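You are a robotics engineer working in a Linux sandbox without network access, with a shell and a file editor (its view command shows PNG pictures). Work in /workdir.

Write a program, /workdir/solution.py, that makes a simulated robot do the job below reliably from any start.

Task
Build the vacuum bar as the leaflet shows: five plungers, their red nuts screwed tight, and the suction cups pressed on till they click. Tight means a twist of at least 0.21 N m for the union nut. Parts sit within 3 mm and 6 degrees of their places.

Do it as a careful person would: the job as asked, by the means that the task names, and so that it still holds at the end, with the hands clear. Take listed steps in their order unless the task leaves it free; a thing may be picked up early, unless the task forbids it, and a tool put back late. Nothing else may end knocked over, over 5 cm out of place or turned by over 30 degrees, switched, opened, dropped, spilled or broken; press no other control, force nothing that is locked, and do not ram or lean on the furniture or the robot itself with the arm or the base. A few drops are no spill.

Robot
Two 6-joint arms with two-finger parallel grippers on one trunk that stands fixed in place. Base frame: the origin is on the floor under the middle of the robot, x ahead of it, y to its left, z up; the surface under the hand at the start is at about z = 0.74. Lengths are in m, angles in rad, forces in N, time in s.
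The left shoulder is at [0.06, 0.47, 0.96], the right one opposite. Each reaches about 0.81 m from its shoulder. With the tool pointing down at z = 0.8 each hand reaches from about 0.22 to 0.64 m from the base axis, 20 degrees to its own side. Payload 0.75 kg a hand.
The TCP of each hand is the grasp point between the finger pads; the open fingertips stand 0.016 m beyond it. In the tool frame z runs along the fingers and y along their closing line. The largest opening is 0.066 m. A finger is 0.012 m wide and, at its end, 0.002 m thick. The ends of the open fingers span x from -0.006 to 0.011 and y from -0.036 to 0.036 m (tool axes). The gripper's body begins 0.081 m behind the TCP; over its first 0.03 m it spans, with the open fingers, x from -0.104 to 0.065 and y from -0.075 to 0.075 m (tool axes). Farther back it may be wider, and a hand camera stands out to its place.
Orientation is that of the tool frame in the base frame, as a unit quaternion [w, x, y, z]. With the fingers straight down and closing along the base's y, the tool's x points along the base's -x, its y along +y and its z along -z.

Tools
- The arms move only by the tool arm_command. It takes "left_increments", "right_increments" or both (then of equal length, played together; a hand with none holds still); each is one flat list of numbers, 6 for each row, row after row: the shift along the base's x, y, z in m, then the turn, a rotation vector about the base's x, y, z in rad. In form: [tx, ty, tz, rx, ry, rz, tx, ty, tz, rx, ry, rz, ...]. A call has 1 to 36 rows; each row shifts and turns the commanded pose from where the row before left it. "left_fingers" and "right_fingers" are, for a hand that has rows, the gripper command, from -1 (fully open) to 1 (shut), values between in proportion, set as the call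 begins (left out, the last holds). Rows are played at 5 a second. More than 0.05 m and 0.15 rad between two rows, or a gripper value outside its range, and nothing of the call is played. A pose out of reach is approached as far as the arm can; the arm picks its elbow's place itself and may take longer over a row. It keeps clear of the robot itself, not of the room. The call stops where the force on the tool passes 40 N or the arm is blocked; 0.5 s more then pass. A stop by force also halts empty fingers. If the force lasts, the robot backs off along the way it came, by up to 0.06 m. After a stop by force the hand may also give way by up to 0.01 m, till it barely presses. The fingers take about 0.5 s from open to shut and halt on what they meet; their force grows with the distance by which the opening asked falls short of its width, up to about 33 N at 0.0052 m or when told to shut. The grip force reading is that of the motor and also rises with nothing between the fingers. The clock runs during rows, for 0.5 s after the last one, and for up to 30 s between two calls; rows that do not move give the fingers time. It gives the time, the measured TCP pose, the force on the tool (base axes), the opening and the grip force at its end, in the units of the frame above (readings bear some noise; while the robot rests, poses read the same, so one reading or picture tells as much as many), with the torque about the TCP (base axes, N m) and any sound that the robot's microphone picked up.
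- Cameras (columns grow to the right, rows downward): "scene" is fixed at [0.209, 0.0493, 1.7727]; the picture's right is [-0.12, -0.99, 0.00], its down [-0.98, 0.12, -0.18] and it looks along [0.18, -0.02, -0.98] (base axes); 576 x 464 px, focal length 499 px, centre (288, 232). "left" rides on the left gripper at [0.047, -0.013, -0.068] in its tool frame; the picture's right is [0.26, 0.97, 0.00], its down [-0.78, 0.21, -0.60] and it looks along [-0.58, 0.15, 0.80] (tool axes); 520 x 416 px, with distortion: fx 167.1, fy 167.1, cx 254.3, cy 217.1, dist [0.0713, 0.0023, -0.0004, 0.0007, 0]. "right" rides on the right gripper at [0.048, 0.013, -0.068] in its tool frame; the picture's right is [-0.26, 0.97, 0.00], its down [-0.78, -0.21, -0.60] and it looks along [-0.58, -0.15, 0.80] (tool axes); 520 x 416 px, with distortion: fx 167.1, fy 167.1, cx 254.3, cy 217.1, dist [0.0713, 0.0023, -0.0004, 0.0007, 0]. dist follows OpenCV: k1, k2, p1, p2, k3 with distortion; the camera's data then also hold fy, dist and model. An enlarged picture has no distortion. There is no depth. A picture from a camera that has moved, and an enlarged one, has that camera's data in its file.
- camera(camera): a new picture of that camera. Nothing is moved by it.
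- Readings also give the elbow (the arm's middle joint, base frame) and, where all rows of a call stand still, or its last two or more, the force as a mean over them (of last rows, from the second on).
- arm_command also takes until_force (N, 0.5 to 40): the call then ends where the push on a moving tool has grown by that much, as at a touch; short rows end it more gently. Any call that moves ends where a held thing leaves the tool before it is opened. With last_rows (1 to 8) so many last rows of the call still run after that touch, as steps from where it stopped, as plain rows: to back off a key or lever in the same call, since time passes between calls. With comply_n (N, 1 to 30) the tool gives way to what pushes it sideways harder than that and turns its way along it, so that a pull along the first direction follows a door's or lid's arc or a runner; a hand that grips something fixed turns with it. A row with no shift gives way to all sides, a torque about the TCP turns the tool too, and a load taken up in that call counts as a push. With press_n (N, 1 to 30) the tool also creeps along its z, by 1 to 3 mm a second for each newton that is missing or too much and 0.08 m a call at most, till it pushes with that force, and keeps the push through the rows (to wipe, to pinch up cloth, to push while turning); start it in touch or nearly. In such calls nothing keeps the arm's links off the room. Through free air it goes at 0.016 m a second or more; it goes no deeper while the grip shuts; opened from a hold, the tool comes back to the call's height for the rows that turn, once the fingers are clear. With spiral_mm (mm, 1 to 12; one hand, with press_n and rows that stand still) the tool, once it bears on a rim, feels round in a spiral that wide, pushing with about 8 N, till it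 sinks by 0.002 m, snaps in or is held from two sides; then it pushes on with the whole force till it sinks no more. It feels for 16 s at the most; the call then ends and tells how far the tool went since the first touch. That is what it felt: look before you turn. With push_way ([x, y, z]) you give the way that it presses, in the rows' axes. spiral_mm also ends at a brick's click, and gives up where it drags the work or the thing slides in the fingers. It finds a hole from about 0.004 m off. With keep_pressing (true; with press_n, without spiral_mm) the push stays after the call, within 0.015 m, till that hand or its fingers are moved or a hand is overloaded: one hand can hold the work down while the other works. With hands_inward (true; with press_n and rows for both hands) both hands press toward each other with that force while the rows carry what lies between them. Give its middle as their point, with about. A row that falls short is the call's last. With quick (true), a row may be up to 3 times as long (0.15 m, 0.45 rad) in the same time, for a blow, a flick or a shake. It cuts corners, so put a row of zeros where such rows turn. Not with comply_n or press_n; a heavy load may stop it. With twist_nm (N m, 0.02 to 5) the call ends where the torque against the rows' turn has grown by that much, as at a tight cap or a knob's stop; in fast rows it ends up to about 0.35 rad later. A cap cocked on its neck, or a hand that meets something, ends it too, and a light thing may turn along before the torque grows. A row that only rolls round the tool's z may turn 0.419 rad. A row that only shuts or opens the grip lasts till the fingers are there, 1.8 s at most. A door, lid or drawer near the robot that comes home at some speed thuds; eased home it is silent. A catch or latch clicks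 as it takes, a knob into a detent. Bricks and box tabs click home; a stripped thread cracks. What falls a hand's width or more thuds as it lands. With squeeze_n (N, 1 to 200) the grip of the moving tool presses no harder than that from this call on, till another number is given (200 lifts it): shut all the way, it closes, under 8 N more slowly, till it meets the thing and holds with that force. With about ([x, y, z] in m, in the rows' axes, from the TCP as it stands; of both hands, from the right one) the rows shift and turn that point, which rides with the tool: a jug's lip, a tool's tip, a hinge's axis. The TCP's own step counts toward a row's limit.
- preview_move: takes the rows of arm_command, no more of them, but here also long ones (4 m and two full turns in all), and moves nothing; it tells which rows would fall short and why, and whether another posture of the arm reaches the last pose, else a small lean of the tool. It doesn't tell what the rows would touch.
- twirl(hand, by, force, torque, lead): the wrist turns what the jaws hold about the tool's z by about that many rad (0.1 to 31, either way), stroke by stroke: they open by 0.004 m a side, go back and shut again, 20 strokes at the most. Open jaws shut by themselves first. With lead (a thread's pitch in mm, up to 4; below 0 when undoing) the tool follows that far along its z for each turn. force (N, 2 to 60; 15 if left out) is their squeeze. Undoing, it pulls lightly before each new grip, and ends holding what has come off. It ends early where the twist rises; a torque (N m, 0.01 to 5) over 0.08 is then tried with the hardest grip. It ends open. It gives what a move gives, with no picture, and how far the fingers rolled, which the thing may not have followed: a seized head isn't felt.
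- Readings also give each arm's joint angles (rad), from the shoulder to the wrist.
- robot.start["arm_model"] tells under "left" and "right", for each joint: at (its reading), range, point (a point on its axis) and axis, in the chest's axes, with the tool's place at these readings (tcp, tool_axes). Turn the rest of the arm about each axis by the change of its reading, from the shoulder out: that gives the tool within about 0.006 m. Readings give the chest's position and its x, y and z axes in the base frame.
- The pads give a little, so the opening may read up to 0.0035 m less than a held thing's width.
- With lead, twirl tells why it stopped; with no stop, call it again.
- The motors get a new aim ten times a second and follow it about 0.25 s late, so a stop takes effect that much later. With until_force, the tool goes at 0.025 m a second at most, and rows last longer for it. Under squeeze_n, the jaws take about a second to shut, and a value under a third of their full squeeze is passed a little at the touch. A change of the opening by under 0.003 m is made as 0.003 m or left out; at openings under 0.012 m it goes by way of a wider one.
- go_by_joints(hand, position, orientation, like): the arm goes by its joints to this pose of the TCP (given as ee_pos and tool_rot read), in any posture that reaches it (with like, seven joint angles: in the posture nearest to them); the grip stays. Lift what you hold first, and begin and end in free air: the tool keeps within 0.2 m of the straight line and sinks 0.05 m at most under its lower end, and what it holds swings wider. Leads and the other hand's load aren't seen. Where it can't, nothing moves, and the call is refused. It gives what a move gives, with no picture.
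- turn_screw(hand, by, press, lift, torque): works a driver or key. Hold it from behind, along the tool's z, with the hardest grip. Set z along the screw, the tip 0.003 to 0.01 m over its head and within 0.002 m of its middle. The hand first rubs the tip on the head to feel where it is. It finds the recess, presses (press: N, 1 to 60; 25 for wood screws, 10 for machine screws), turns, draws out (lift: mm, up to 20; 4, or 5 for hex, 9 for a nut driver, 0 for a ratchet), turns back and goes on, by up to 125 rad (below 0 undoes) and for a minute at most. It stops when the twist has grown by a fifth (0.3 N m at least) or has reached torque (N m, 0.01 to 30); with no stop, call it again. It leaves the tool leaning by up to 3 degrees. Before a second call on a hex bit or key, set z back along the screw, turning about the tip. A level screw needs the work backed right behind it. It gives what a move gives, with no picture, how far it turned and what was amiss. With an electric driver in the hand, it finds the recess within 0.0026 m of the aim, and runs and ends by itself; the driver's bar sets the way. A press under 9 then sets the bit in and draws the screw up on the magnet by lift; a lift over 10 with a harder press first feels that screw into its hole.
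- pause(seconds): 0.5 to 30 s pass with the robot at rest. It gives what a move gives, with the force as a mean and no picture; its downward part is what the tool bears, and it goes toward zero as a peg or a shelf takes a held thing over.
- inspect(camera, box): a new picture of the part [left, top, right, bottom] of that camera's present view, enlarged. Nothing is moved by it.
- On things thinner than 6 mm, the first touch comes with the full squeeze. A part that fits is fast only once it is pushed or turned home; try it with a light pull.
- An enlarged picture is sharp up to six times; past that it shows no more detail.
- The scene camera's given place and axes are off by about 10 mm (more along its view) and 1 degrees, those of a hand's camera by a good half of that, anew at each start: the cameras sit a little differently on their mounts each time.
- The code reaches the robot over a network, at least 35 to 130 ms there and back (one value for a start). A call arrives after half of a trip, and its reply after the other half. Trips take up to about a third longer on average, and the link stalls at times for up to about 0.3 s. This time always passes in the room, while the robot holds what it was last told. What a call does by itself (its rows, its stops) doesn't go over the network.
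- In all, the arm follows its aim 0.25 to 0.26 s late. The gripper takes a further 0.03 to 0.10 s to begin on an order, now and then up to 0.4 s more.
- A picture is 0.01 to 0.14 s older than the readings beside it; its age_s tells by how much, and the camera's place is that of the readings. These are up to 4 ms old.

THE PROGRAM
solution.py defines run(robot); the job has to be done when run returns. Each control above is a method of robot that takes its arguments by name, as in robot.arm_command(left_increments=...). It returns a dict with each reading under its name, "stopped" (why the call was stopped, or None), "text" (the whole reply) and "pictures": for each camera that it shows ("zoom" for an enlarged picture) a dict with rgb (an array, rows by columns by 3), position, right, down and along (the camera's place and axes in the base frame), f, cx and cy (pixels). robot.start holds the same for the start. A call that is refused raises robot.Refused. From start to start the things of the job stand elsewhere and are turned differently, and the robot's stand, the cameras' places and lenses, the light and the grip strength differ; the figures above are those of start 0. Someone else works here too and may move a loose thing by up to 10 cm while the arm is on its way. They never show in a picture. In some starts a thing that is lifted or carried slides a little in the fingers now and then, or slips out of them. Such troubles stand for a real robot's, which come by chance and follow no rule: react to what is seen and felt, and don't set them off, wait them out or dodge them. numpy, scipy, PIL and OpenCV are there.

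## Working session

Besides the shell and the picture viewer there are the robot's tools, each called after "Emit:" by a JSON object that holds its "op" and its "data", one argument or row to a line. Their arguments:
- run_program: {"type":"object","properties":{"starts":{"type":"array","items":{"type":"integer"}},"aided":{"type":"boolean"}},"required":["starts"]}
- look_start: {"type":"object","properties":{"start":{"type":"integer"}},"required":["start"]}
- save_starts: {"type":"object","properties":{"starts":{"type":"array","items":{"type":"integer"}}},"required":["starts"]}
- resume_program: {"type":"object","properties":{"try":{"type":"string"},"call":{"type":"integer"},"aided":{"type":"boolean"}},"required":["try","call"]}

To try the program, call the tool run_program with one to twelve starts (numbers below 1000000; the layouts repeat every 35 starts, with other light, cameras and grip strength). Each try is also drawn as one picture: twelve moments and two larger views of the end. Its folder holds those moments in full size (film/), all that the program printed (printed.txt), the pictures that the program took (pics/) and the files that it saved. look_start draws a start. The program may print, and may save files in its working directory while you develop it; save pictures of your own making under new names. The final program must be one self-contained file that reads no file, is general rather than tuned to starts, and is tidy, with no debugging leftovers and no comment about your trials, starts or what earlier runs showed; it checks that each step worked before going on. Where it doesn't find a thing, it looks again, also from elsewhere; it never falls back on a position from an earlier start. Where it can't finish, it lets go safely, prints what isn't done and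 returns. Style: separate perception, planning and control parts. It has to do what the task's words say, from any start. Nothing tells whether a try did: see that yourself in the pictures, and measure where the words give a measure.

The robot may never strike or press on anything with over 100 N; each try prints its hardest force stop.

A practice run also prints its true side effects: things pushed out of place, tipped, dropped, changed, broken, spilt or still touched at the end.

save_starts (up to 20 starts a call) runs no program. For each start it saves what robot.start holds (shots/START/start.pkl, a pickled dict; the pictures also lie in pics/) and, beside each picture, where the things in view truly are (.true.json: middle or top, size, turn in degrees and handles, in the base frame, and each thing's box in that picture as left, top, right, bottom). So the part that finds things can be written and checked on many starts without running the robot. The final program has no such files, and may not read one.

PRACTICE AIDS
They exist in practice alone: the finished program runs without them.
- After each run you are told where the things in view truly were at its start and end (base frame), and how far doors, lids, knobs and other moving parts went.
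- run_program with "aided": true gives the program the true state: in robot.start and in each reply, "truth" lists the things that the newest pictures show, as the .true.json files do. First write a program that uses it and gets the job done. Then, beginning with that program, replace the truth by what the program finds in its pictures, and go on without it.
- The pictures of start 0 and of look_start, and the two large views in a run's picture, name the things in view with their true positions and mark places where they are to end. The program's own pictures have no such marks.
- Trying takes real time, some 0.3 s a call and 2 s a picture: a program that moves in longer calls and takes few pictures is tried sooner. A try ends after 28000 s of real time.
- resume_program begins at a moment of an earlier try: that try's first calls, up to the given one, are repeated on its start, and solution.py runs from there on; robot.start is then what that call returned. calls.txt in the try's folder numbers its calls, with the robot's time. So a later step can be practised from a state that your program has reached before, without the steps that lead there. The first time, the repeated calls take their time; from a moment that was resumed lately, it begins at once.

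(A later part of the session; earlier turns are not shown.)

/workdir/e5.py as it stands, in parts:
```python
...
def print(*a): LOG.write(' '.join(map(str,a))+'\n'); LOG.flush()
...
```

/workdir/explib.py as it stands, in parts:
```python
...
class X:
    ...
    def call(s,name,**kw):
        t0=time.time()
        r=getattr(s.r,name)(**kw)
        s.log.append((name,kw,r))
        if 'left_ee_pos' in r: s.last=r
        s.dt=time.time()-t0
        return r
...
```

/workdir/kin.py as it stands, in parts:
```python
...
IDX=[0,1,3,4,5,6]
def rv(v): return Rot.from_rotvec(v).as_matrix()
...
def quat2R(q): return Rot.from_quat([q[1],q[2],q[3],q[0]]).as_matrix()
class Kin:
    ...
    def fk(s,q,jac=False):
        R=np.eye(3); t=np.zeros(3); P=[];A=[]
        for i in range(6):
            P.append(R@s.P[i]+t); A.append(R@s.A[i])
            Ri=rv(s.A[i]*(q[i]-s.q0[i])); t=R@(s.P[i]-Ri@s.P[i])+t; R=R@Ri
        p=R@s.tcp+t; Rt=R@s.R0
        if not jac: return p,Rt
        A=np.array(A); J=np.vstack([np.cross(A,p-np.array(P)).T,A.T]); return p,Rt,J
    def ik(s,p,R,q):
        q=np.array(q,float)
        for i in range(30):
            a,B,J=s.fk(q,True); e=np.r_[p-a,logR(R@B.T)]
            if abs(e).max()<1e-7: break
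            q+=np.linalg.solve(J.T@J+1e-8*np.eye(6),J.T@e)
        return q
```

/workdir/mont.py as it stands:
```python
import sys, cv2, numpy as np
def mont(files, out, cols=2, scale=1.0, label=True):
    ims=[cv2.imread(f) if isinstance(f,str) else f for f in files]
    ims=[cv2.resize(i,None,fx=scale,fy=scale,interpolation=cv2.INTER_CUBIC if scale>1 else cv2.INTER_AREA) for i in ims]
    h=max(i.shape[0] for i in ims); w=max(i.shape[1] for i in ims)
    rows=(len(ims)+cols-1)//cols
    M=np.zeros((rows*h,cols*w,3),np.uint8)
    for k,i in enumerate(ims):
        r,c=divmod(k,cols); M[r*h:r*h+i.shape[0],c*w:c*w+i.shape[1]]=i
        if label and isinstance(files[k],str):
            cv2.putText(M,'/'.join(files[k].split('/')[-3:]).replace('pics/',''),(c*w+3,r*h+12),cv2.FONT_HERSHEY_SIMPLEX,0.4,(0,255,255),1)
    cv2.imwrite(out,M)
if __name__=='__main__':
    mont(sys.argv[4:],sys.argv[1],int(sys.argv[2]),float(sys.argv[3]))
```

View /workdir/start0/pics/000_scene.png

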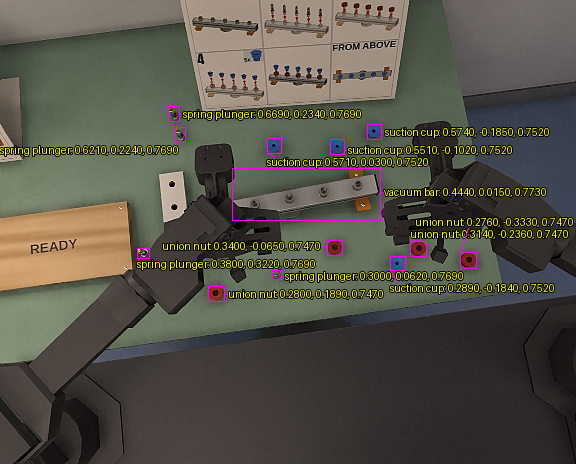

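```bash
cd /workdir && python3 -c "
import pickle,numpy as np
np.set_printoptions(precision=6,suppress=True,linewidth=200)
L=pickle.load(open('runs/003_start0/log.pkl','rb'))
st=L[0][2]
print(st.keys())
for h in ('left','right'):
    for k,v in st['arm_model'][h].items(): print(h,k,v)
for n,kw,r in L[1:8]:
    print(n,{k:(v if k!='pictures' else {c:{a:b for a,b in p.items() if a!='rgb'} for c,p in v.items()}) for k,v in r.items() if not k.startswith('right') and k not in('truth','text')})
"; cat e5.py; cat runs/007_start0/out.txt | head -70; ls runs/007_start0
```

```text
dict_keys(['stopped', 'text', 't', 'left_ee_pos', 'left_tool_rot', 'left_contact_force', 'left_wrist_torque', 'left_finger_gap', 'left_finger_force', 'left_joint angles', 'left_elbow', 'right_ee_pos', 'right_tool_rot', 'right_contact_force', 'right_wrist_torque', 'right_finger_gap', 'right_finger_force', 'right_joint angles', 'right_elbow', 'chest position', 'chest axes', 'pictures', 'arm_model'])
left at [0.9067, 0.2878, 0.0, 1.24948, -0.00035, 1.62106, 0.90356]
left range [[-3.05433, 3.05433], [-1.81514, 1.22173], [0.0, 0.0], [0.03491, 3.10669], [-3.05433, 3.05433], [-1.8326, 2.19911], [-3.05433, 3.05433]]
left point [[0.06, 0.47, -0.048], [0.06, 0.47, 0.0], [0.06, 0.47, 0.0], [0.1477, 0.358, 0.2708], [0.2709, 0.2006, 0.2775], [0.3325, 0.1219, 0.2808], [0.3314, 0.1233, 0.1761]]
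left axis [[0.0, 0.0, -1.0], [0.7875, 0.6164, 0.0], [0.0, 0.0, 0.0], [0.7875, 0.6164, 0.0], [-0.616, 0.787, -0.0336], [0.7875, 0.6164, 0.0003], [0.01, -0.0133, 0.9999]]
left slides [False, False, False, False, False, False, False]
left tcp [0.3306, 0.1245, 0.0811]
left tool_axes [[-1.0, 0.0023, 0.0093], [0.0024, 0.9999, 0.0133], [-0.0092, 0.0133, -0.9999]]
right at [0.8793, 0.13125, 0.0, 1.4399, 0.00035, 1.5865, 0.87493]
right range [[-3.05433, 3.05433], [-1.81514, 1.22173], [0.0, 0.0], [0.03491, 3.10669], [-3.05433, 3.05433], [-1.8326, 2.19911], [-3.05433, 3.05433]]
right point [[0.06, -0.47, -0.0481], [0.06, -0.47, 0.0], [0.06, -0.47, 0.0], [0.1227, -0.3943, 0.2896], [0.2502, -0.2402, 0.2896], [0.314, -0.1632, 0.2895], [0.3129, -0.1645, 0.1848]]
right axis [[0.0, 0.0, 1.0], [-0.7703, 0.6377, 0.0], [0.0, 0.0, 0.0], [-0.7703, 0.6377, 0.0], [0.6377, 0.7703, -0.0003], [-0.7703, 0.6377, 0.0003], [-0.0105, -0.0122, -0.9999]]
right slides [False, False, False, False, False, False, False]
right tcp [0.312, -0.1656, 0.0898]
right tool_axes [[-0.9999, -0.0035, 0.0097], [-0.0036, 0.9999, -0.0122], [-0.0097, -0.0122, -0.9999]]
arm_command {'stopped': None, 't': 1.2, 'left_ee_pos': [0.2981, 0.0631, 0.9545], 'left_tool_rot': [0.002, 0.002, 1.0, -0.004], 'left_contact_force': [0.9, -1.4, 3.4], 'left_wrist_torque': [0.16, 0.05, -0.03], 'left_finger_gap': 0.0661, 'left_finger_force': 0.0, 'left_joint angles': [1.04, 0.414, 0.0, 1.347, 0.002, 1.374, 1.035], 'left_elbow': [0.1491, 0.319, 1.211], "left joints allow a turn about the tool's z of": [4.014, -1.92], 'chest position': [0.0001, -0.0001, 0.96], 'chest axes': [[1.0, 0.0, 0.0], [0.0, 1.0, 0.0], [0.0, 0.0, 1.0]], 'pictures': {}}
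arm_command {'stopped': None, 't': 2.0, 'left_ee_pos': [0.2984, 0.0631, 0.9537], 'left_tool_rot': [0.002, 0.0, 1.0, -0.004], 'left_contact_force': [0.7, -1.7, 2.7], 'left_mean force': [0.37, -0.81, 3.16], 'left_wrist_torque': [0.11, 0.18, 0.01], 'left_finger_gap': 0.0661, 'left_finger_force': 0.1, 'left_joint angles': [1.04, 0.414, 0.0, 1.349, 0.002, 1.37, 1.04], 'left_elbow': [0.1491, 0.319, 1.211], "left joints allow a turn about the tool's z of": [4.014, -1.92], 'chest position': [0.0001, -0.0001, 0.96], 'chest axes': [[1.0, 0.0, 0.0], [0.0, 1.0, 0.0], [0.0, 0.0, 1.0]], 'pictures': {}}
arm_command {'stopped': None, 't': 3.5, 'left_ee_pos': [0.2984, 0.0633, 0.9533], 'left_tool_rot': [0.002, 0.0, 1.0, -0.004], 'left_contact_force': [0.8, -0.9, 2.9], 'left_mean force': [0.5, -0.62, 2.88], 'left_wrist_torque': [0.14, 0.13, 0.03], 'left_finger_gap': 0.0661, 'left_finger_force': 0.0, 'left_joint angles': [1.04, 0.415, 0.0, 1.349, 0.002, 1.37, 1.04], 'left_elbow': [0.1491, 0.319, 1.211], "left joints allow a turn about the tool's z of": [4.014, -1.92], 'chest position': [0.0001, -0.0001, 0.96], 'chest axes': [[1.0, 0.0, 0.0], [0.0, 1.0, 0.0], [0.0, 0.0, 1.0]], 'pictures': {}}
arm_command {'stopped': None, 't': 4.8, 'left_ee_pos': [0.2988, 0.0612, 0.8655], 'left_tool_rot': [0.002, 0.0, 1.0, -0.004], 'left_contact_force': [0.0, -1.1, 3.3], 'left_wrist_torque': [0.11, 0.13, 0.02], 'left_finger_gap': 0.0661, 'left_finger_force': 0.1, 'left_joint angles': [1.042, 0.515, 0.0, 1.491, 0.002, 1.127, 1.04], 'left_elbow': [0.1609, 0.2979, 1.1921], "left joints allow a turn about the tool's z of": [4.014, -1.92], 'chest position': [0.0001, -0.0001, 0.96], 'chest axes': [[1.0, 0.0, 0.0], [0.0, 1.0, 0.0], [0.0, 0.0, 1.0]], 'pictures': {}}
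arm_command {'stopped': None, 't': 5.7, 'left_ee_pos': [0.2988, 0.0614, 0.8648], 'left_tool_rot': [0.002, 0.0, 1.0, -0.004], 'left_contact_force': [0.3, -1.3, 2.2], 'left_mean force': [0.36, -1.49, 2.92], 'left_wrist_torque': [0.14, 0.15, 0.02], 'left_finger_gap': 0.0661, 'left_finger_force': 0.0, 'left_joint angles': [1.042, 0.515, 0.0, 1.492, 0.002, 1.126, 1.04], 'left_elbow': [0.1609, 0.2979, 1.1921], "left joints allow a turn about the tool's z of": [4.014, -1.92], 'chest position': [0.0001, -0.0001, 0.96], 'chest axes': [[1.0, 0.0, 0.0], [0.0, 1.0, 0.0], [0.0, 0.0, 1.0]], 'pictures': {}}
camera {'stopped': None, 'taken': '', 'pictures': {'left': {'position': array([0.2518, 0.0492, 0.9336]), 'right': array([-0.2558,  0.9666, -0.0088]), 'down': array([0.7733, 0.2101, 0.5983]), 'along': array([ 0.5801,  0.1462, -0.8012]), 'f': 167.1, 'cx': 254.3, 'cy': 217.1, 'fy': 167.1, 'dist': array([ 0.0713,  0.0023, -0.0004,  0.0007,  0.    ]), 'model': 'radial', 'age_s': 0.127}}}
inspect {'stopped': None, '3.12 times; it has an f, cx and cy of its own': '', 'pictures': {'zoom': {'position': array([0.2518, 0.0492, 0.9336]), 'right': array([-0.2559,  0.9666, -0.0087]), 'down': array([0.7733, 0.2101, 0.5983]), 'along': array([ 0.5801,  0.1463, -0.8012]), 'f': 520.6, 'cx': 258.0, 'cy': 355.6, 'age_s': 0.133}}}
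LOG=open('out.txt','w')
def print(*a): LOG.write(' '.join(map(str,a))+'\n'); LOG.flush()
def run(robot):
    x=X(robot); h='right'
    x.move(h,[0.36,-0.25,0.93],DOWN,grip=-1)
    def step(rows,tag):
        q0=np.array(x.last[h+'_joint angles']); p0=x.pos(h)
        x.call('arm_command',right_increments=[float(v) for r in rows for v in r])
        print('#',tag,np.round((x.pos(h)-p0)*1000,1),np.round((np.array(x.last[h+'_joint angles'])-q0)[IDX]*1000).astype(int))
    step([[0.02,0,-0.01,0,0,0]],'pre')
    for i in range(8): step([[0.005,0,-0.0025,0,0,0]],'t5')
    step([[0.0001,0,0,0,0,0]]*30,'30x0.1mm')
    step([[0.0003,0,0,0,0,0]]*10,'10x0.3mm')
    step([[0,0,0,0,0,0.05]],'pre')
    for i in range(8): step([[0,0,0,0,0,0.002]],'rz2')
    for i in range(6): step([[0,0,0,0,0,0.007]],'rz7')
    step([[0,0,0,0,0,0.001]]*30,'30xrz1')
    step([[0,0,0,0,0,0.003]]*30,'30xrz3')
    step([[0,0,0,0,0,0.0115]]*30,'30xrz11.5')
    step([[0,0,0,0,0.05,0]],'pre')
    for i in range(8): step([[0,0,0,0,0.0137,0]],'ry13.7')
    x.save()
[1]  t=1.5 pos=[0.3607, -0.252, 0.9341] err_mm=[ 0.7 -2.   4.1] err_deg=[ 0.5 -0.3 -0.2] F=[1.0, 0.1, 4.1] T=[-0.12, 0.13, 0.03] gap=0.0661 gf=0.0 stop=None real=1.0 pics=[]
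# pre [ 14.8  -2.3 -14.6] [-28  61 -28   0 -17 -27]
# t5 [ 4.5  0.2 -1.9] [ -7  14 -12   0  -2  -7]
# t5 [ 5.4  1.1 -3. ] [ -6  19 -16   0  -3  -7]
# t5 [ 3.9  0.5 -2.1] [ -3  13 -12   0   0  -5]
# t5 [ 4.9 -0.2 -1.7] [ -7  14 -14   0   0  -7]
# t5 [ 5.2  0.1 -3.3] [ -7  17 -14   0  -6  -5]
# t5 [ 5.1  0.5 -2.2] [ -5  18 -17   0   0  -7]
# t5 [ 5.4 -0.7 -2.7] [ -9  15 -16   0   0  -9]
# t5 [ 4.2 -0.3 -3. ] [ -7  16 -10   0  -3  -7]
# 30x0.1mm [5.  1.  0.5] [ -3   9 -18   0   2  -3]
# 10x0.3mm [2.4 0.5 0.3] [ -2   7 -10   0   5  -2]
# pre [ 0.9 -1.1 -0.4] [ -7   1   0   6   0 -52]
# rz2 [0.  0.2 0. ] [ 2  0 -2 -4  0  0]
# rz2 [0.1 0.1 0.1] [0 0 0 0 0 0]
# rz2 [ 0.4  0.2 -0.5] [ 0  4 -5  0  3 -9]
# rz2 [ 0.3  0.  -0.1] [ 0  0  0  0 -1  0]
# rz2 [0.1 0.1 0. ] [ 0  2  0  0 -2  0]
# rz2 [ 0.1  0.1 -0.1] [ 0  0  0  2  0 -2]
# rz2 [-0.9 -0.5  0.2] [ 0  0  0  0  7 -7]
# rz2 [0.7 0.5 0.1] [ 0  0  0  0 -4  0]
# rz7 [0.5 0.2 0.1] [  0   0   0   0  -5 -10]
# rz7 [-0.9 -0.6 -0.3] [ 0  0  0  0  5 -7]
# rz7 [0.  0.  0.1] [0 0 0 0 2 0]
# rz7 [0.5 0.3 0. ] [ 0  0  0  0 -3 -9]
# rz7 [0.3 0.1 0.1] [ 0  0  0 -2  0 -3]
# rz7 [-0.3  0.4  0. ] [  0   0   0   5   0 -14]
# 30xrz1 [0.2 0.  0. ] [  0   0  -2  -3   0 -27]
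# 30xrz3 [ 0.7 -0.6  0.1] [ -2   0   0   2   0 -96]
# 30xrz11.5 [-1.6 -0.3  0.2] [  -2    1   -2    3    8 -345]
# pre [-0.5  0.   0.5] [-10  23 -36  26  56 -21]
# ry13.7 [-0.7  0.6 -0.3] [  0   7 -11   6  16  -2]
# ry13.7 [ 0.2  0.4 -0.1] [-6  5 -7 10  9 -9]
# ry13.7 [-0.2 -0.5 -0.2] [ -1   7 -10   4  14  -5]
# ry13.7 [ 0.1 -0.3 -0.2] [-4  7 -9  3 15 -3]
# ry13.7 [-0.1  0.6  0.5] [ -2   9 -16   7  21  -7]
# ry13.7 [ 1.  -0.6  0.6] [ -5  10 -15   9  21  -7]
# ry13.7 [ 0.5  0.2 -0.5] [-5  7 -9  9 11 -7]
# ry13.7 [-0.2  0.4 -0.3] [  0  11 -16   3  17   3]
calls.txt
film
film.png
log.pkl
out.txt
pics
printed.txt
solution.py
```

```bash
cd /workdir && cat > /tmp/a.py <<'E'
import pickle,numpy as np
from kin import *
np.set_printoptions(precision=2,suppress=True,linewidth=200)
for run,h in (('007_start0','right'),('004_start4','left'),('004_start4','right')):
    L=pickle.load(open(f'runs/{run}/log.pkl','rb')); st=L[0][2]; K=Kin(st,h)
    Q=np.array([r[h+'_joint angles'] for n,kw,r in L if n=='arm_command'])[:,IDX]
    P=np.array([r[h+'_ee_pos'] for n,kw,r in L if n=='arm_command'])
    E=np.array([K.fk(q)[0] for q in Q])-P
    print(run,h,'fk err mean',E.mean(0)*1000,'std',E.std(0)*1000)
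    for step in (np.pi/1800,2*np.pi/4096):
        print(step,[round(abs(np.exp(2j*np.pi*np.unique(Q[:,j])/step).mean()),2) for j in range(6)])
    print(set(tuple(map(tuple,r['chest axes']))+tuple(r['chest position']) for n,kw,r in L if n=='arm_command'))
for s in range(0,20,3):
    st=pickle.load(open(f'shots/{s}/start.pkl','rb')); print(st['chest position'],st['chest axes'],st['arm_model']['left']['point'][1],st['left_ee_pos'],st['right_ee_pos'])
E
python3 /tmp/a.py 2>&1 || PYTHONPATH=. python3 /tmp/a.py; cat runs/007_start0/printed.txt | head; head -5 runs/007_start0/calls.txt
```

```text
007_start0 right fk err mean [-0.04  0.03 -0.11] std [0.28 0.29 0.36]
0.0017453292519943296 [np.float64(0.61), np.float64(0.54), np.float64(0.64), np.float64(0.51), np.float64(0.57), np.float64(0.56)]
0.0015339807878856412 [np.float64(0.14), np.float64(0.2), np.float64(0.07), np.float64(0.21), np.float64(0.17), np.float64(0.31)]
{((1.0, 0.0, 0.0), (0.0, 1.0, 0.0), (0.0, 0.0, 1.0), 0.0001, -0.0001, 0.96)}
004_start4 left fk err mean [ 0.09  0.04 -0.1 ] std [0.2  0.22 0.29]
0.0017453292519943296 [np.float64(0.57), np.float64(0.58), np.float64(0.61), np.float64(0.71), np.float64(0.5), np.float64(0.7)]
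0.0015339807878856412 [np.float64(0.27), np.float64(0.22), np.float64(0.26), np.float64(0.04), np.float64(0.15), np.float64(0.28)]
{((1.0, 0.0, 0.0), (0.0, 1.0, 0.0), (0.0, 0.0, 1.0), -0.0, 0.0, 0.9598)}
004_start4 right fk err mean [-0.09  0.1  -0.05] std [0.26 0.3  0.19]
0.0017453292519943296 [np.float64(0.58), np.float64(0.41), np.float64(0.39), np.float64(0.64), np.float64(0.65), np.float64(0.48)]
0.0015339807878856412 [np.float64(0.58), np.float64(0.08), np.float64(0.13), np.float64(0.11), np.float64(0.16), np.float64(0.14)]
{((1.0, 0.0, 0.0), (0.0, 1.0, 0.0), (0.0, 0.0, 1.0), -0.0, 0.0, 0.9598)}
[0.0001, -0.0001, 0.96] [[1.0, 0.0004, 0.0], [-0.0004, 1.0, 0.0], [0.0, 0.0, 1.0]] [0.06, 0.47, 0.0] [0.3305, 0.1245, 1.041] [0.312, -0.1654, 1.0498]
[-0.0, -0.0001, 0.96] [[1.0, 0.0, 0.0], [0.0, 1.0, 0.0], [0.0, 0.0, 1.0]] [0.06, 0.47, 0.0] [0.345, 0.2354, 1.0773] [0.3421, -0.0832, 0.9716]
[-0.0001, 0.0, 0.9599] [[1.0, 0.0004, 0.0], [-0.0004, 1.0, 0.0], [0.0, 0.0, 1.0]] [0.06, 0.47, 0.0] [0.3127, 0.1647, 1.1026] [0.3931, -0.1379, 0.9723]
[-0.0, 0.0, 0.9601] [[1.0, 0.0, 0.0], [0.0, 1.0, 0.0], [0.0, 0.0, 1.0]] [0.06, 0.47, 0.0] [0.3676, 0.2742, 1.0709] [0.3504, -0.0304, 0.971]
[-0.0001, 0.0, 0.9601] [[1.0, 0.0, 0.0], [0.0, 1.0, 0.0], [0.0, 0.0, 1.0]] [0.06, 0.47, 0.0] [0.2702, 0.1013, 1.0572] [0.3738, -0.2472, 1.0141]
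[0.0001, -0.0001, 0.9601] [[1.0, 0.0004, 0.0], [-0.0004, 1.0, 0.0], [0.0, 0.0, 1.0]] [0.06, 0.47, 0.0] [0.281, 0.0664, 1.0484] [0.307, -0.1741, 1.0992]
[0.0002, -0.0, 0.9599] [[1.0, 0.0, 0.0], [0.0, 1.0, 0.0], [0.0, 0.0, 1.0]] [0.06, 0.47, 0.0] [0.2723, 0.0973, 1.0682] [0.3285, -0.1284, 1.0336]
1 1.5 s arm_command
2 2.3 s arm_command
3 3.2 s arm_command
4 4.0 s arm_command
5 4.8 s arm_command
```

```bash
cd /workdir && cat > /tmp/a.py <<'E'
import pickle,numpy as np
from kin import *
np.set_printoptions(precision=2,suppress=True,linewidth=220)
for run,h in (('007_start0','right'),('003_start0','left'),('004_start0','right'),('004_start4','left'),('004_start4','right'),('004_start12','left'),('004_start12','right')):
    L=pickle.load(open(f'runs/{run}/log.pkl','rb')); st=L[0][2]; K=Kin(st,h)
    p=np.array(st[h+'_ee_pos']); R=quat2R(st[h+'_tool_rot']); W=[];T=[]
    for n,kw,r in L:
        if n!='arm_command' or h+'_increments' not in kw: continue
        for row in np.reshape(kw[h+'_increments'],(-1,6)): p=p+row[:3]; R=rv(row[3:])@R
        q=np.array(r[h+'_joint angles'])[IDX]
        if 'out of reach' in r['text'] or r['stopped']: break
        qc=K.ik(p,R,q); J=K.fk(q,True)[2]; tau=J.T@np.r_[r[h+'_contact_force'],r[h+'_wrist_torque']]
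        W.append((qc-q)*1000); T.append(tau)
        if run=='004_start4' and h=='left': print(W[-1].round(0),tau)
    W=np.array(W);T=np.array(T)
    print(run,h,len(W),'w std',W.std(0),'mean',W.mean(0),'tau std',T.std(0),'\n   corr',np.array([np.corrcoef(W[:,j],T[:,j])[0,1] for j in range(6)]),'slope',np.array([np.polyfit(W[:,j]/1000,T[:,j],1)[0] for j in range(6)]))
E
PYTHONPATH=. python3 /tmp/a.py
```

```text
007_start0 right 39 w std [2.38 3.2  4.66 3.25 3.09 3.53] mean [  2.69  10.71 -16.98  -6.11   2.43   2.6 ] tau std [0.21 0.53 1.23 0.09 0.6  0.02] 
   corr [-0.11  0.51 -0.73  0.27 -0.19 -0.25] slope [ -10.07   85.37 -191.85    7.8   -36.19   -1.67]
003_start0 left 33 w std [2.52 8.58 9.27 0.82 4.78 2.3 ] mean [  0.15  10.38 -19.33  -0.94   7.83  -1.51] tau std [0.26 1.04 1.7  0.11 0.92 0.03] 
   corr [-0.31 -0.35 -0.8  -0.17  0.67 -0.27] slope [ -31.62  -42.38 -146.35  -23.87  129.01   -3.01]
004_start0 right 2 w std [0.06 0.33 8.58 4.12 0.06 2.7 ] mean [  9.32   6.39  -0.92 -14.18 -14.08   9.13] tau std [0.   0.5  2.34 0.08 1.31 0.01] 
   corr [ 1. -1. -1.  1. -1. -1.] slope [    55.92  -1503.9    -272.65     19.27 -22273.       -5.1 ]
[ 15.  -5.  26.  -7. -17.  14.] [ 0.13 -0.36 -2.24  0.06 -1.33 -0.02]
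004_start4 left 1 w std [0. 0. 0. 0. 0. 0.] mean [ 14.59  -5.47  25.7   -7.17 -16.89  13.83] tau std [0. 0. 0. 0. 0. 0.] 
   corr [nan nan nan nan nan nan] slope [  4.58  32.74 -43.54  -4.3   39.38  -0.8 ]
004_start4 right 2 w std [4.5  1.69 4.61 6.08 1.81 5.99] mean [  5.16   2.04  11.99 -15.24 -29.76   5.9 ] tau std [0.01 0.64 2.26 0.03 1.01 0.  ] 
   corr [ 1. -1. -1. -1. -1. -1.] slope [   3.04 -377.59 -489.5    -4.18 -558.66   -0.49]
004_start12 left 1 w std [0. 0. 0. 0. 0. 0.] mean [ 11.64  -3.23  21.85  -9.17 -21.23  10.86] tau std [0. 0. 0. 0. 0. 0.] 
   corr [nan nan nan nan nan nan] slope [ -3.21  39.27 -36.75   6.7   17.4    0.47]
004_start12 right 2 w std [2.71 3.43 8.98 5.87 3.6  4.63] mean [  3.25  -1.78   9.6  -12.89 -13.6    1.45] tau std [0.09 0.21 2.19 0.06 1.37 0.01] 
   corr [ 1.  1. -1. -1. -1. -1.] slope [  34.85   60.37 -243.65  -10.57 -380.     -2.47]
numpy/lib/_function_base_impl.py:3057: RuntimeWarning: Degrees of freedom <= 0 for slice
  c = cov(x, y, rowvar, dtype=dtype)
numpy/lib/_function_base_impl.py:2914: RuntimeWarning: divide by zero encountered in divide
  c *= np.true_divide(1, fact)
numpy/lib/_function_base_impl.py:2914: RuntimeWarning: invalid value encountered in multiply
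  c *= np.true_divide(1, fact)
/tmp/a.py:16: RankWarning: Polyfit may be poorly conditioned
  print(run,h,len(W),'w std',W.std(0),'mean',W.mean(0),'tau std',T.std(0),'\n   corr',np.array([np.corrcoef(W[:,j],T[:,j])[0,1] for j in range(6)]),'slope',np.array([np.polyfit(W[:,j]/1000,T[:,j],1)[0] for j in range(6)]))
/tmp/a.py:16: RankWarning: Polyfit may be poorly conditioned
  print(run,h,len(W),'w std',W.std(0),'mean',W.mean(0),'tau std',T.std(0),'\n   corr',np.array([np.corrcoef(W[:,j],T[:,j])[0,1] for j in range(6)]),'slope',np.array([np.polyfit(W[:,j]/1000,T[:,j],1)[0] for j in range(6)]))
/tmp/a.py:16: RankWarning: Polyfit may be poorly conditioned
  print(run,h,len(W),'w std',W.std(0),'mean',W.mean(0),'tau std',T.std(0),'\n   corr',np.array([np.corrcoef(W[:,j],T[:,j])[0,1] for j in range(6)]),'slope',np.array([np.polyfit(W[:,j]/1000,T[:,j],1)[0] for j in range(6)]))
/tmp/a.py:16: RankWarning: Polyfit may be poorly conditioned
  print(run,h,len(W),'w std',W.std(0),'mean',W.mean(0),'tau std',T.std(0),'\n   corr',np.array([np.corrcoef(W[:,j],T[:,j])[0,1] for j in range(6)]),'slope',np.array([np.polyfit(W[:,j]/1000,T[:,j],1)[0] for j in range(6)]))
/tmp/a.py:16: RankWarning: Polyfit may be poorly conditioned
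  print(run,h,len(W),'w std',W.std(0),'mean',W.mean(0),'tau std',T.std(0),'\n   corr',np.array([np.corrcoef(W[:,j],T[:,j])[0,1] for j in range(6)]),'slope',np.array([np.polyfit(W[:,j]/1000,T[:,j],1)[0] for j in range(6)]))
/tmp/a.py:16: RankWarning: Polyfit may be poorly conditioned
  print(run,h,len(W),'w std',W.std(0),'mean',W.mean(0),'tau std',T.std(0),'\n   corr',np.array([np.corrcoef(W[:,j],T[:,j])[0,1] for j in range(6)]),'slope',np.array([np.polyfit(W[:,j]/1000,T[:,j],1)[0] for j in range(6)]))
/tmp/a.py:16: RankWarning: Polyfit may be poorly conditioned
  print(run,h,len(W),'w std',W.std(0),'mean',W.mean(0),'tau std',T.std(0),'\n   corr',np.array([np.corrcoef(W[:,j],T[:,j])[0,1] for j in range(6)]),'slope',np.array([np.polyfit(W[:,j]/1000,T[:,j],1)[0] for j in range(6)]))
/tmp/a.py:16: RankWarning: Polyfit may be poorly conditioned
  print(run,h,len(W),'w std',W.std(0),'mean',W.mean(0),'tau std',T.std(0),'\n   corr',np.array([np.corrcoef(W[:,j],T[:,j])[0,1] for j in range(6)]),'slope',np.array([np.polyfit(W[:,j]/1000,T[:,j],1)[0] for j in range(6)]))
/tmp/a.py:16: RankWarning: Polyfit may be poorly conditioned
  print(run,h,len(W),'w std',W.std(0),'mean',W.mean(0),'tau std',T.std(0),'\n   corr',np.array([np.corrcoef(W[:,j],T[:,j])[0,1] for j in range(6)]),'slope',np.array([np.polyfit(W[:,j]/1000,T[:,j],1)[0] for j in range(6)]))
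/tmp/a.py:16: RankWarning: Polyfit may be poorly conditioned
  print(run,h,len(W),'w std',W.std(0),'mean',W.mean(0),'tau std',T.std(0),'\n   corr',np.array([np.corrcoef(W[:,j],T[:,j])[0,1] for j in range(6)]),'slope',np.array([np.polyfit(W[:,j]/1000,T[:,j],1)[0] for j in range(6)]))
/tmp/a.py:16: RankWarning: Polyfit may be poorly conditioned
  print(run,h,len(W),'w std',W.std(0),'mean',W.mean(0),'tau std',T.std(0),'\n   corr',np.array([np.corrcoef(W[:,j],T[:,j])[0,1] for j in range(6)]),'slope',np.array([np.polyfit(W[:,j]/1000,T[:,j],1)[0] for j in range(6)]))
/tmp/a.py:16: RankWarning: Polyfit may be poorly conditioned
  print(run,h,len(W),'w std',W.std(0),'mean',W.mean(0),'tau std',T.std(0),'\n   corr',np.array([np.corrcoef(W[:,j],T[:,j])[0,1] for j in range(6)]),'slope',np.array([np.polyfit(W[:,j]/1000,T[:,j],1)[0] for j in range(6)]))
```

```bash
cd /workdir && python3 mont.py tmp/a.png 4 0.9 $(for s in 1 3 7 11; do echo shots/$s/pics/000_left.png; done) $(for s in 1 3 7 11; do echo shots/$s/pics/000_right.png; done) && python3 - <<'E'
import json,glob,numpy as np
for s in range(20):
    T=json.load(open(f'/workdir/shots/{s}/pics/000_scene.true.json'))['things']
    b=[t for t in T if t['name']=='vacuum bar'][0]
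    P=np.array([t['centre'][:2] for t in T if t['name']!='vacuum bar'])
    D=np.linalg.norm(P[:,None]-P,axis=2)+np.eye(len(P))
    print(s,len(T),b['centre'],b['yaw'],b['foot_top_z'],'mind %.3f'%D.min(),set(t['name'] for t in T)-{'vacuum bar','spring plunger','union nut','suction cup'},[(t['centre'],t['yaw']) for t in T if t['tilt']>3])
E
```

```text
0 16 [0.444, 0.015, 0.773] -87.0 [0.74, 0.806] mind 0.049 set() []
1 16 [0.438, -0.072, 0.773] -90.0 [0.74, 0.806] mind 0.061 set() []
2 16 [0.515, -0.079, 0.773] -84.0 [0.74, 0.806] mind 0.039 set() []
3 16 [0.548, 0.151, 0.773] 104.0 [0.74, 0.806] mind 0.063 set() [([0.413, 0.305, 0.748], -13.0), ([0.413, 0.368, 0.748], -146.0)]
4 16 [0.488, -0.022, 0.773] -90.0 [0.74, 0.806] mind 0.052 set() []
5 16 [0.499, 0.082, 0.773] -91.0 [0.74, 0.806] mind 0.055 set() []
6 16 [0.428, 0.081, 0.773] 92.0 [0.74, 0.806] mind 0.054 set() []
7 16 [0.418, 0.117, 0.773] -85.0 [0.74, 0.806] mind 0.053 set() []
8 16 [0.484, 0.019, 0.773] -89.0 [0.74, 0.806] mind 0.051 set() []
9 16 [0.529, 0.101, 0.773] 103.0 [0.74, 0.806] mind 0.048 set() []
10 16 [0.483, 0.084, 0.773] -89.0 [0.74, 0.806] mind 0.054 set() []
11 16 [0.467, 0.058, 0.773] 87.0 [0.74, 0.806] mind 0.066 set() []
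12 16 [0.487, -0.02, 0.773] 88.0 [0.74, 0.806] mind 0.060 set() []
13 16 [0.515, 0.118, 0.773] -90.0 [0.74, 0.806] mind 0.050 set() []
14 16 [0.5, 0.229, 0.773] -89.0 [0.74, 0.806] mind 0.053 set() []
15 16 [0.463, 0.019, 0.773] -90.0 [0.74, 0.806] mind 0.059 set() []
16 16 [0.485, 0.037, 0.773] -91.0 [0.74, 0.806] mind 0.057 set() []
17 16 [0.438, -0.072, 0.773] -90.0 [0.74, 0.806] mind 0.057 set() []
18 16 [0.44, 0.01, 0.773] -90.0 [0.74, 0.806] mind 0.051 set() []
19 16 [0.542, 0.133, 0.773] -97.0 [0.74, 0.806] mind 0.056 set() []
```

View /workdir/tmp/a.png

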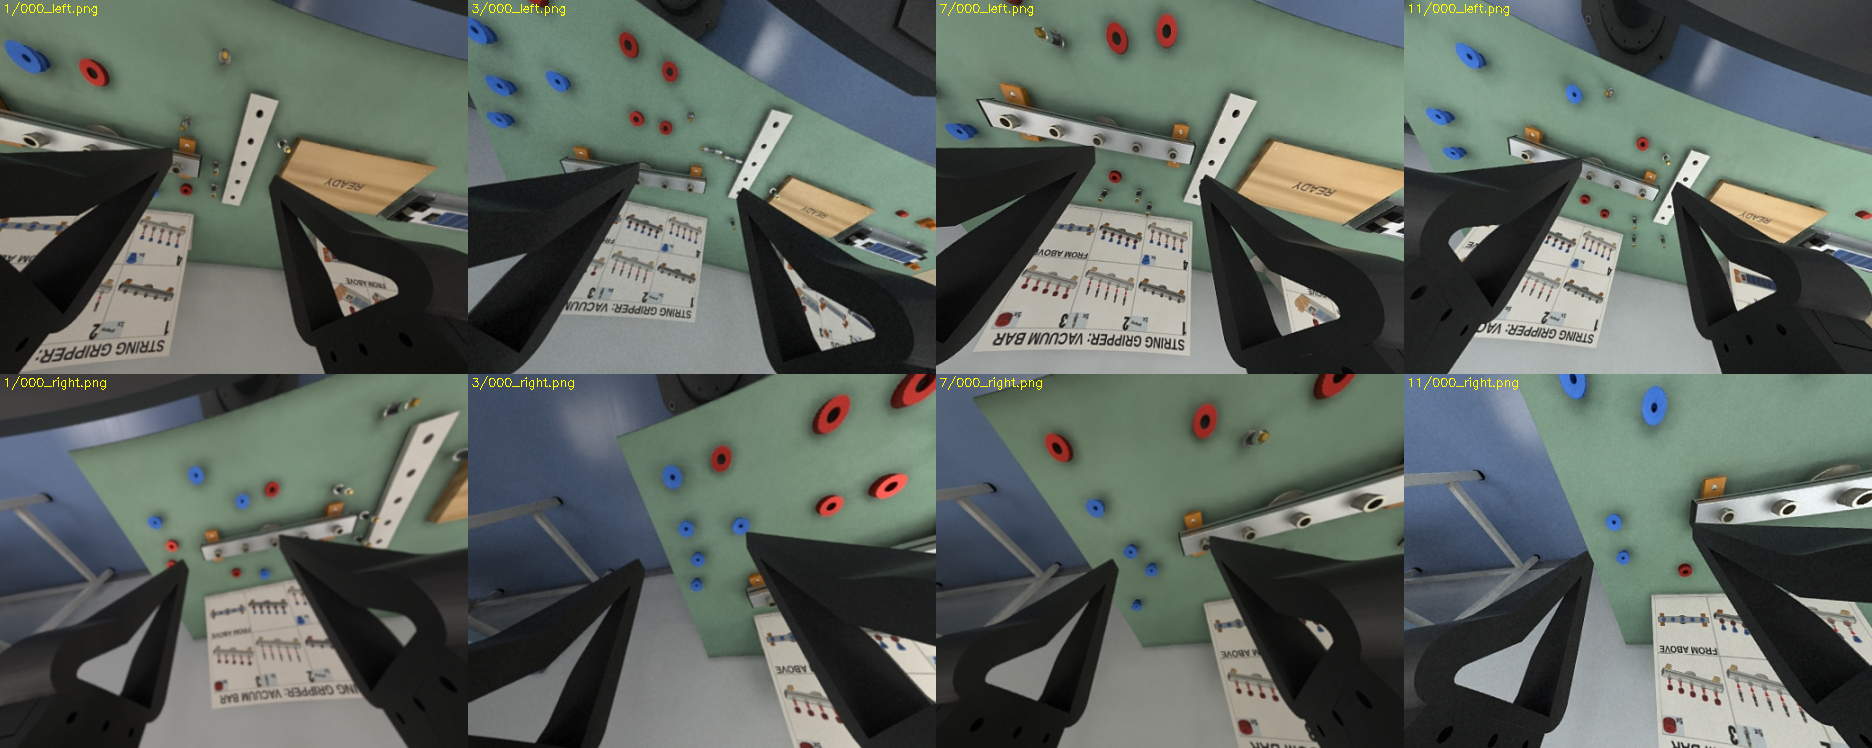

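```bash
cd /workdir
python3 an_cal.py 2>&1 | cut -c1-220
```

```text
004_start0 right 12 0 rms px 0.42 med 0.26 off deg [-0.43  0.11  0.19  1.15 -0.36 -1.12] cam [ 5.2  -4.52 -5.37] [ 0.29 -0.48 -0.17] c [ 0.  0. -0. -0.  0. -0.]
004_start0 right 12 1 rms px 0.40 med 0.25 off deg [-0.43  0.03 -0.11  1.16 -0.53 -1.16] cam [ 5.1  -4.33 -5.65] [ 0.36 -0.43 -0.15] c [ -0.     0.03   2.36  -5.23  -7.29 -11.57]
   single picture rms 0.43
004_start4 right 11 0 rms px 0.44 med 0.26 off deg [-0.69 -0.46  0.3   1.13  0.99  1.59] cam [4.74 7.3  5.39] [0.12 0.51 0.25] c [-0. -0. -0.  0.  0. -0.]
004_start4 right 11 1 rms px 0.46 med 0.24 off deg [-0.69  0.16 -0.45  1.1   0.93  1.6 ] cam [5.21 7.04 4.37] [0.09 0.43 0.23] c [-0.   -0.87  2.88  0.1  -1.46  0.24]
   single picture rms 0.37
004_start4 left 6 0 rms px 0.31 med 0.15 off deg [-1.05  0.25 -0.18  2.3   0.99  0.42] cam [-7.38  0.68 17.44] [-0.95  0.11 -0.08] c [-0. -0.  0. -0.  0. -0.]
004_start4 left 6 1 rms px 0.28 med 0.14 off deg [-1.11  0.68 -0.76  2.42  0.87  0.33] cam [-6.68  0.93 15.91] [-1.11  0.12 -0.06] c [  0.    -0.46   2.33   3.34 -17.6   -7.86]
   single picture rms 0.26
004_start12 right 15 0 rms px 0.49 med 0.25 off deg [-0.89 -0.49  0.39  1.79  0.65 -1.06] cam [-1.02  0.38  6.02] [ 0.09 -0.26  0.04] c [-0. -0. -0.  0.  0.  0.]
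004_start12 right 15 1 rms px 0.48 med 0.25 off deg [-0.92  0.03  0.06  1.84  0.52 -1.07] cam [-0.62  0.51  4.  ] [ 0.13 -0.26  0.02] c [ -0.    -0.64   1.46  -8.94 -14.02   1.54]
   single picture rms 0.37
```

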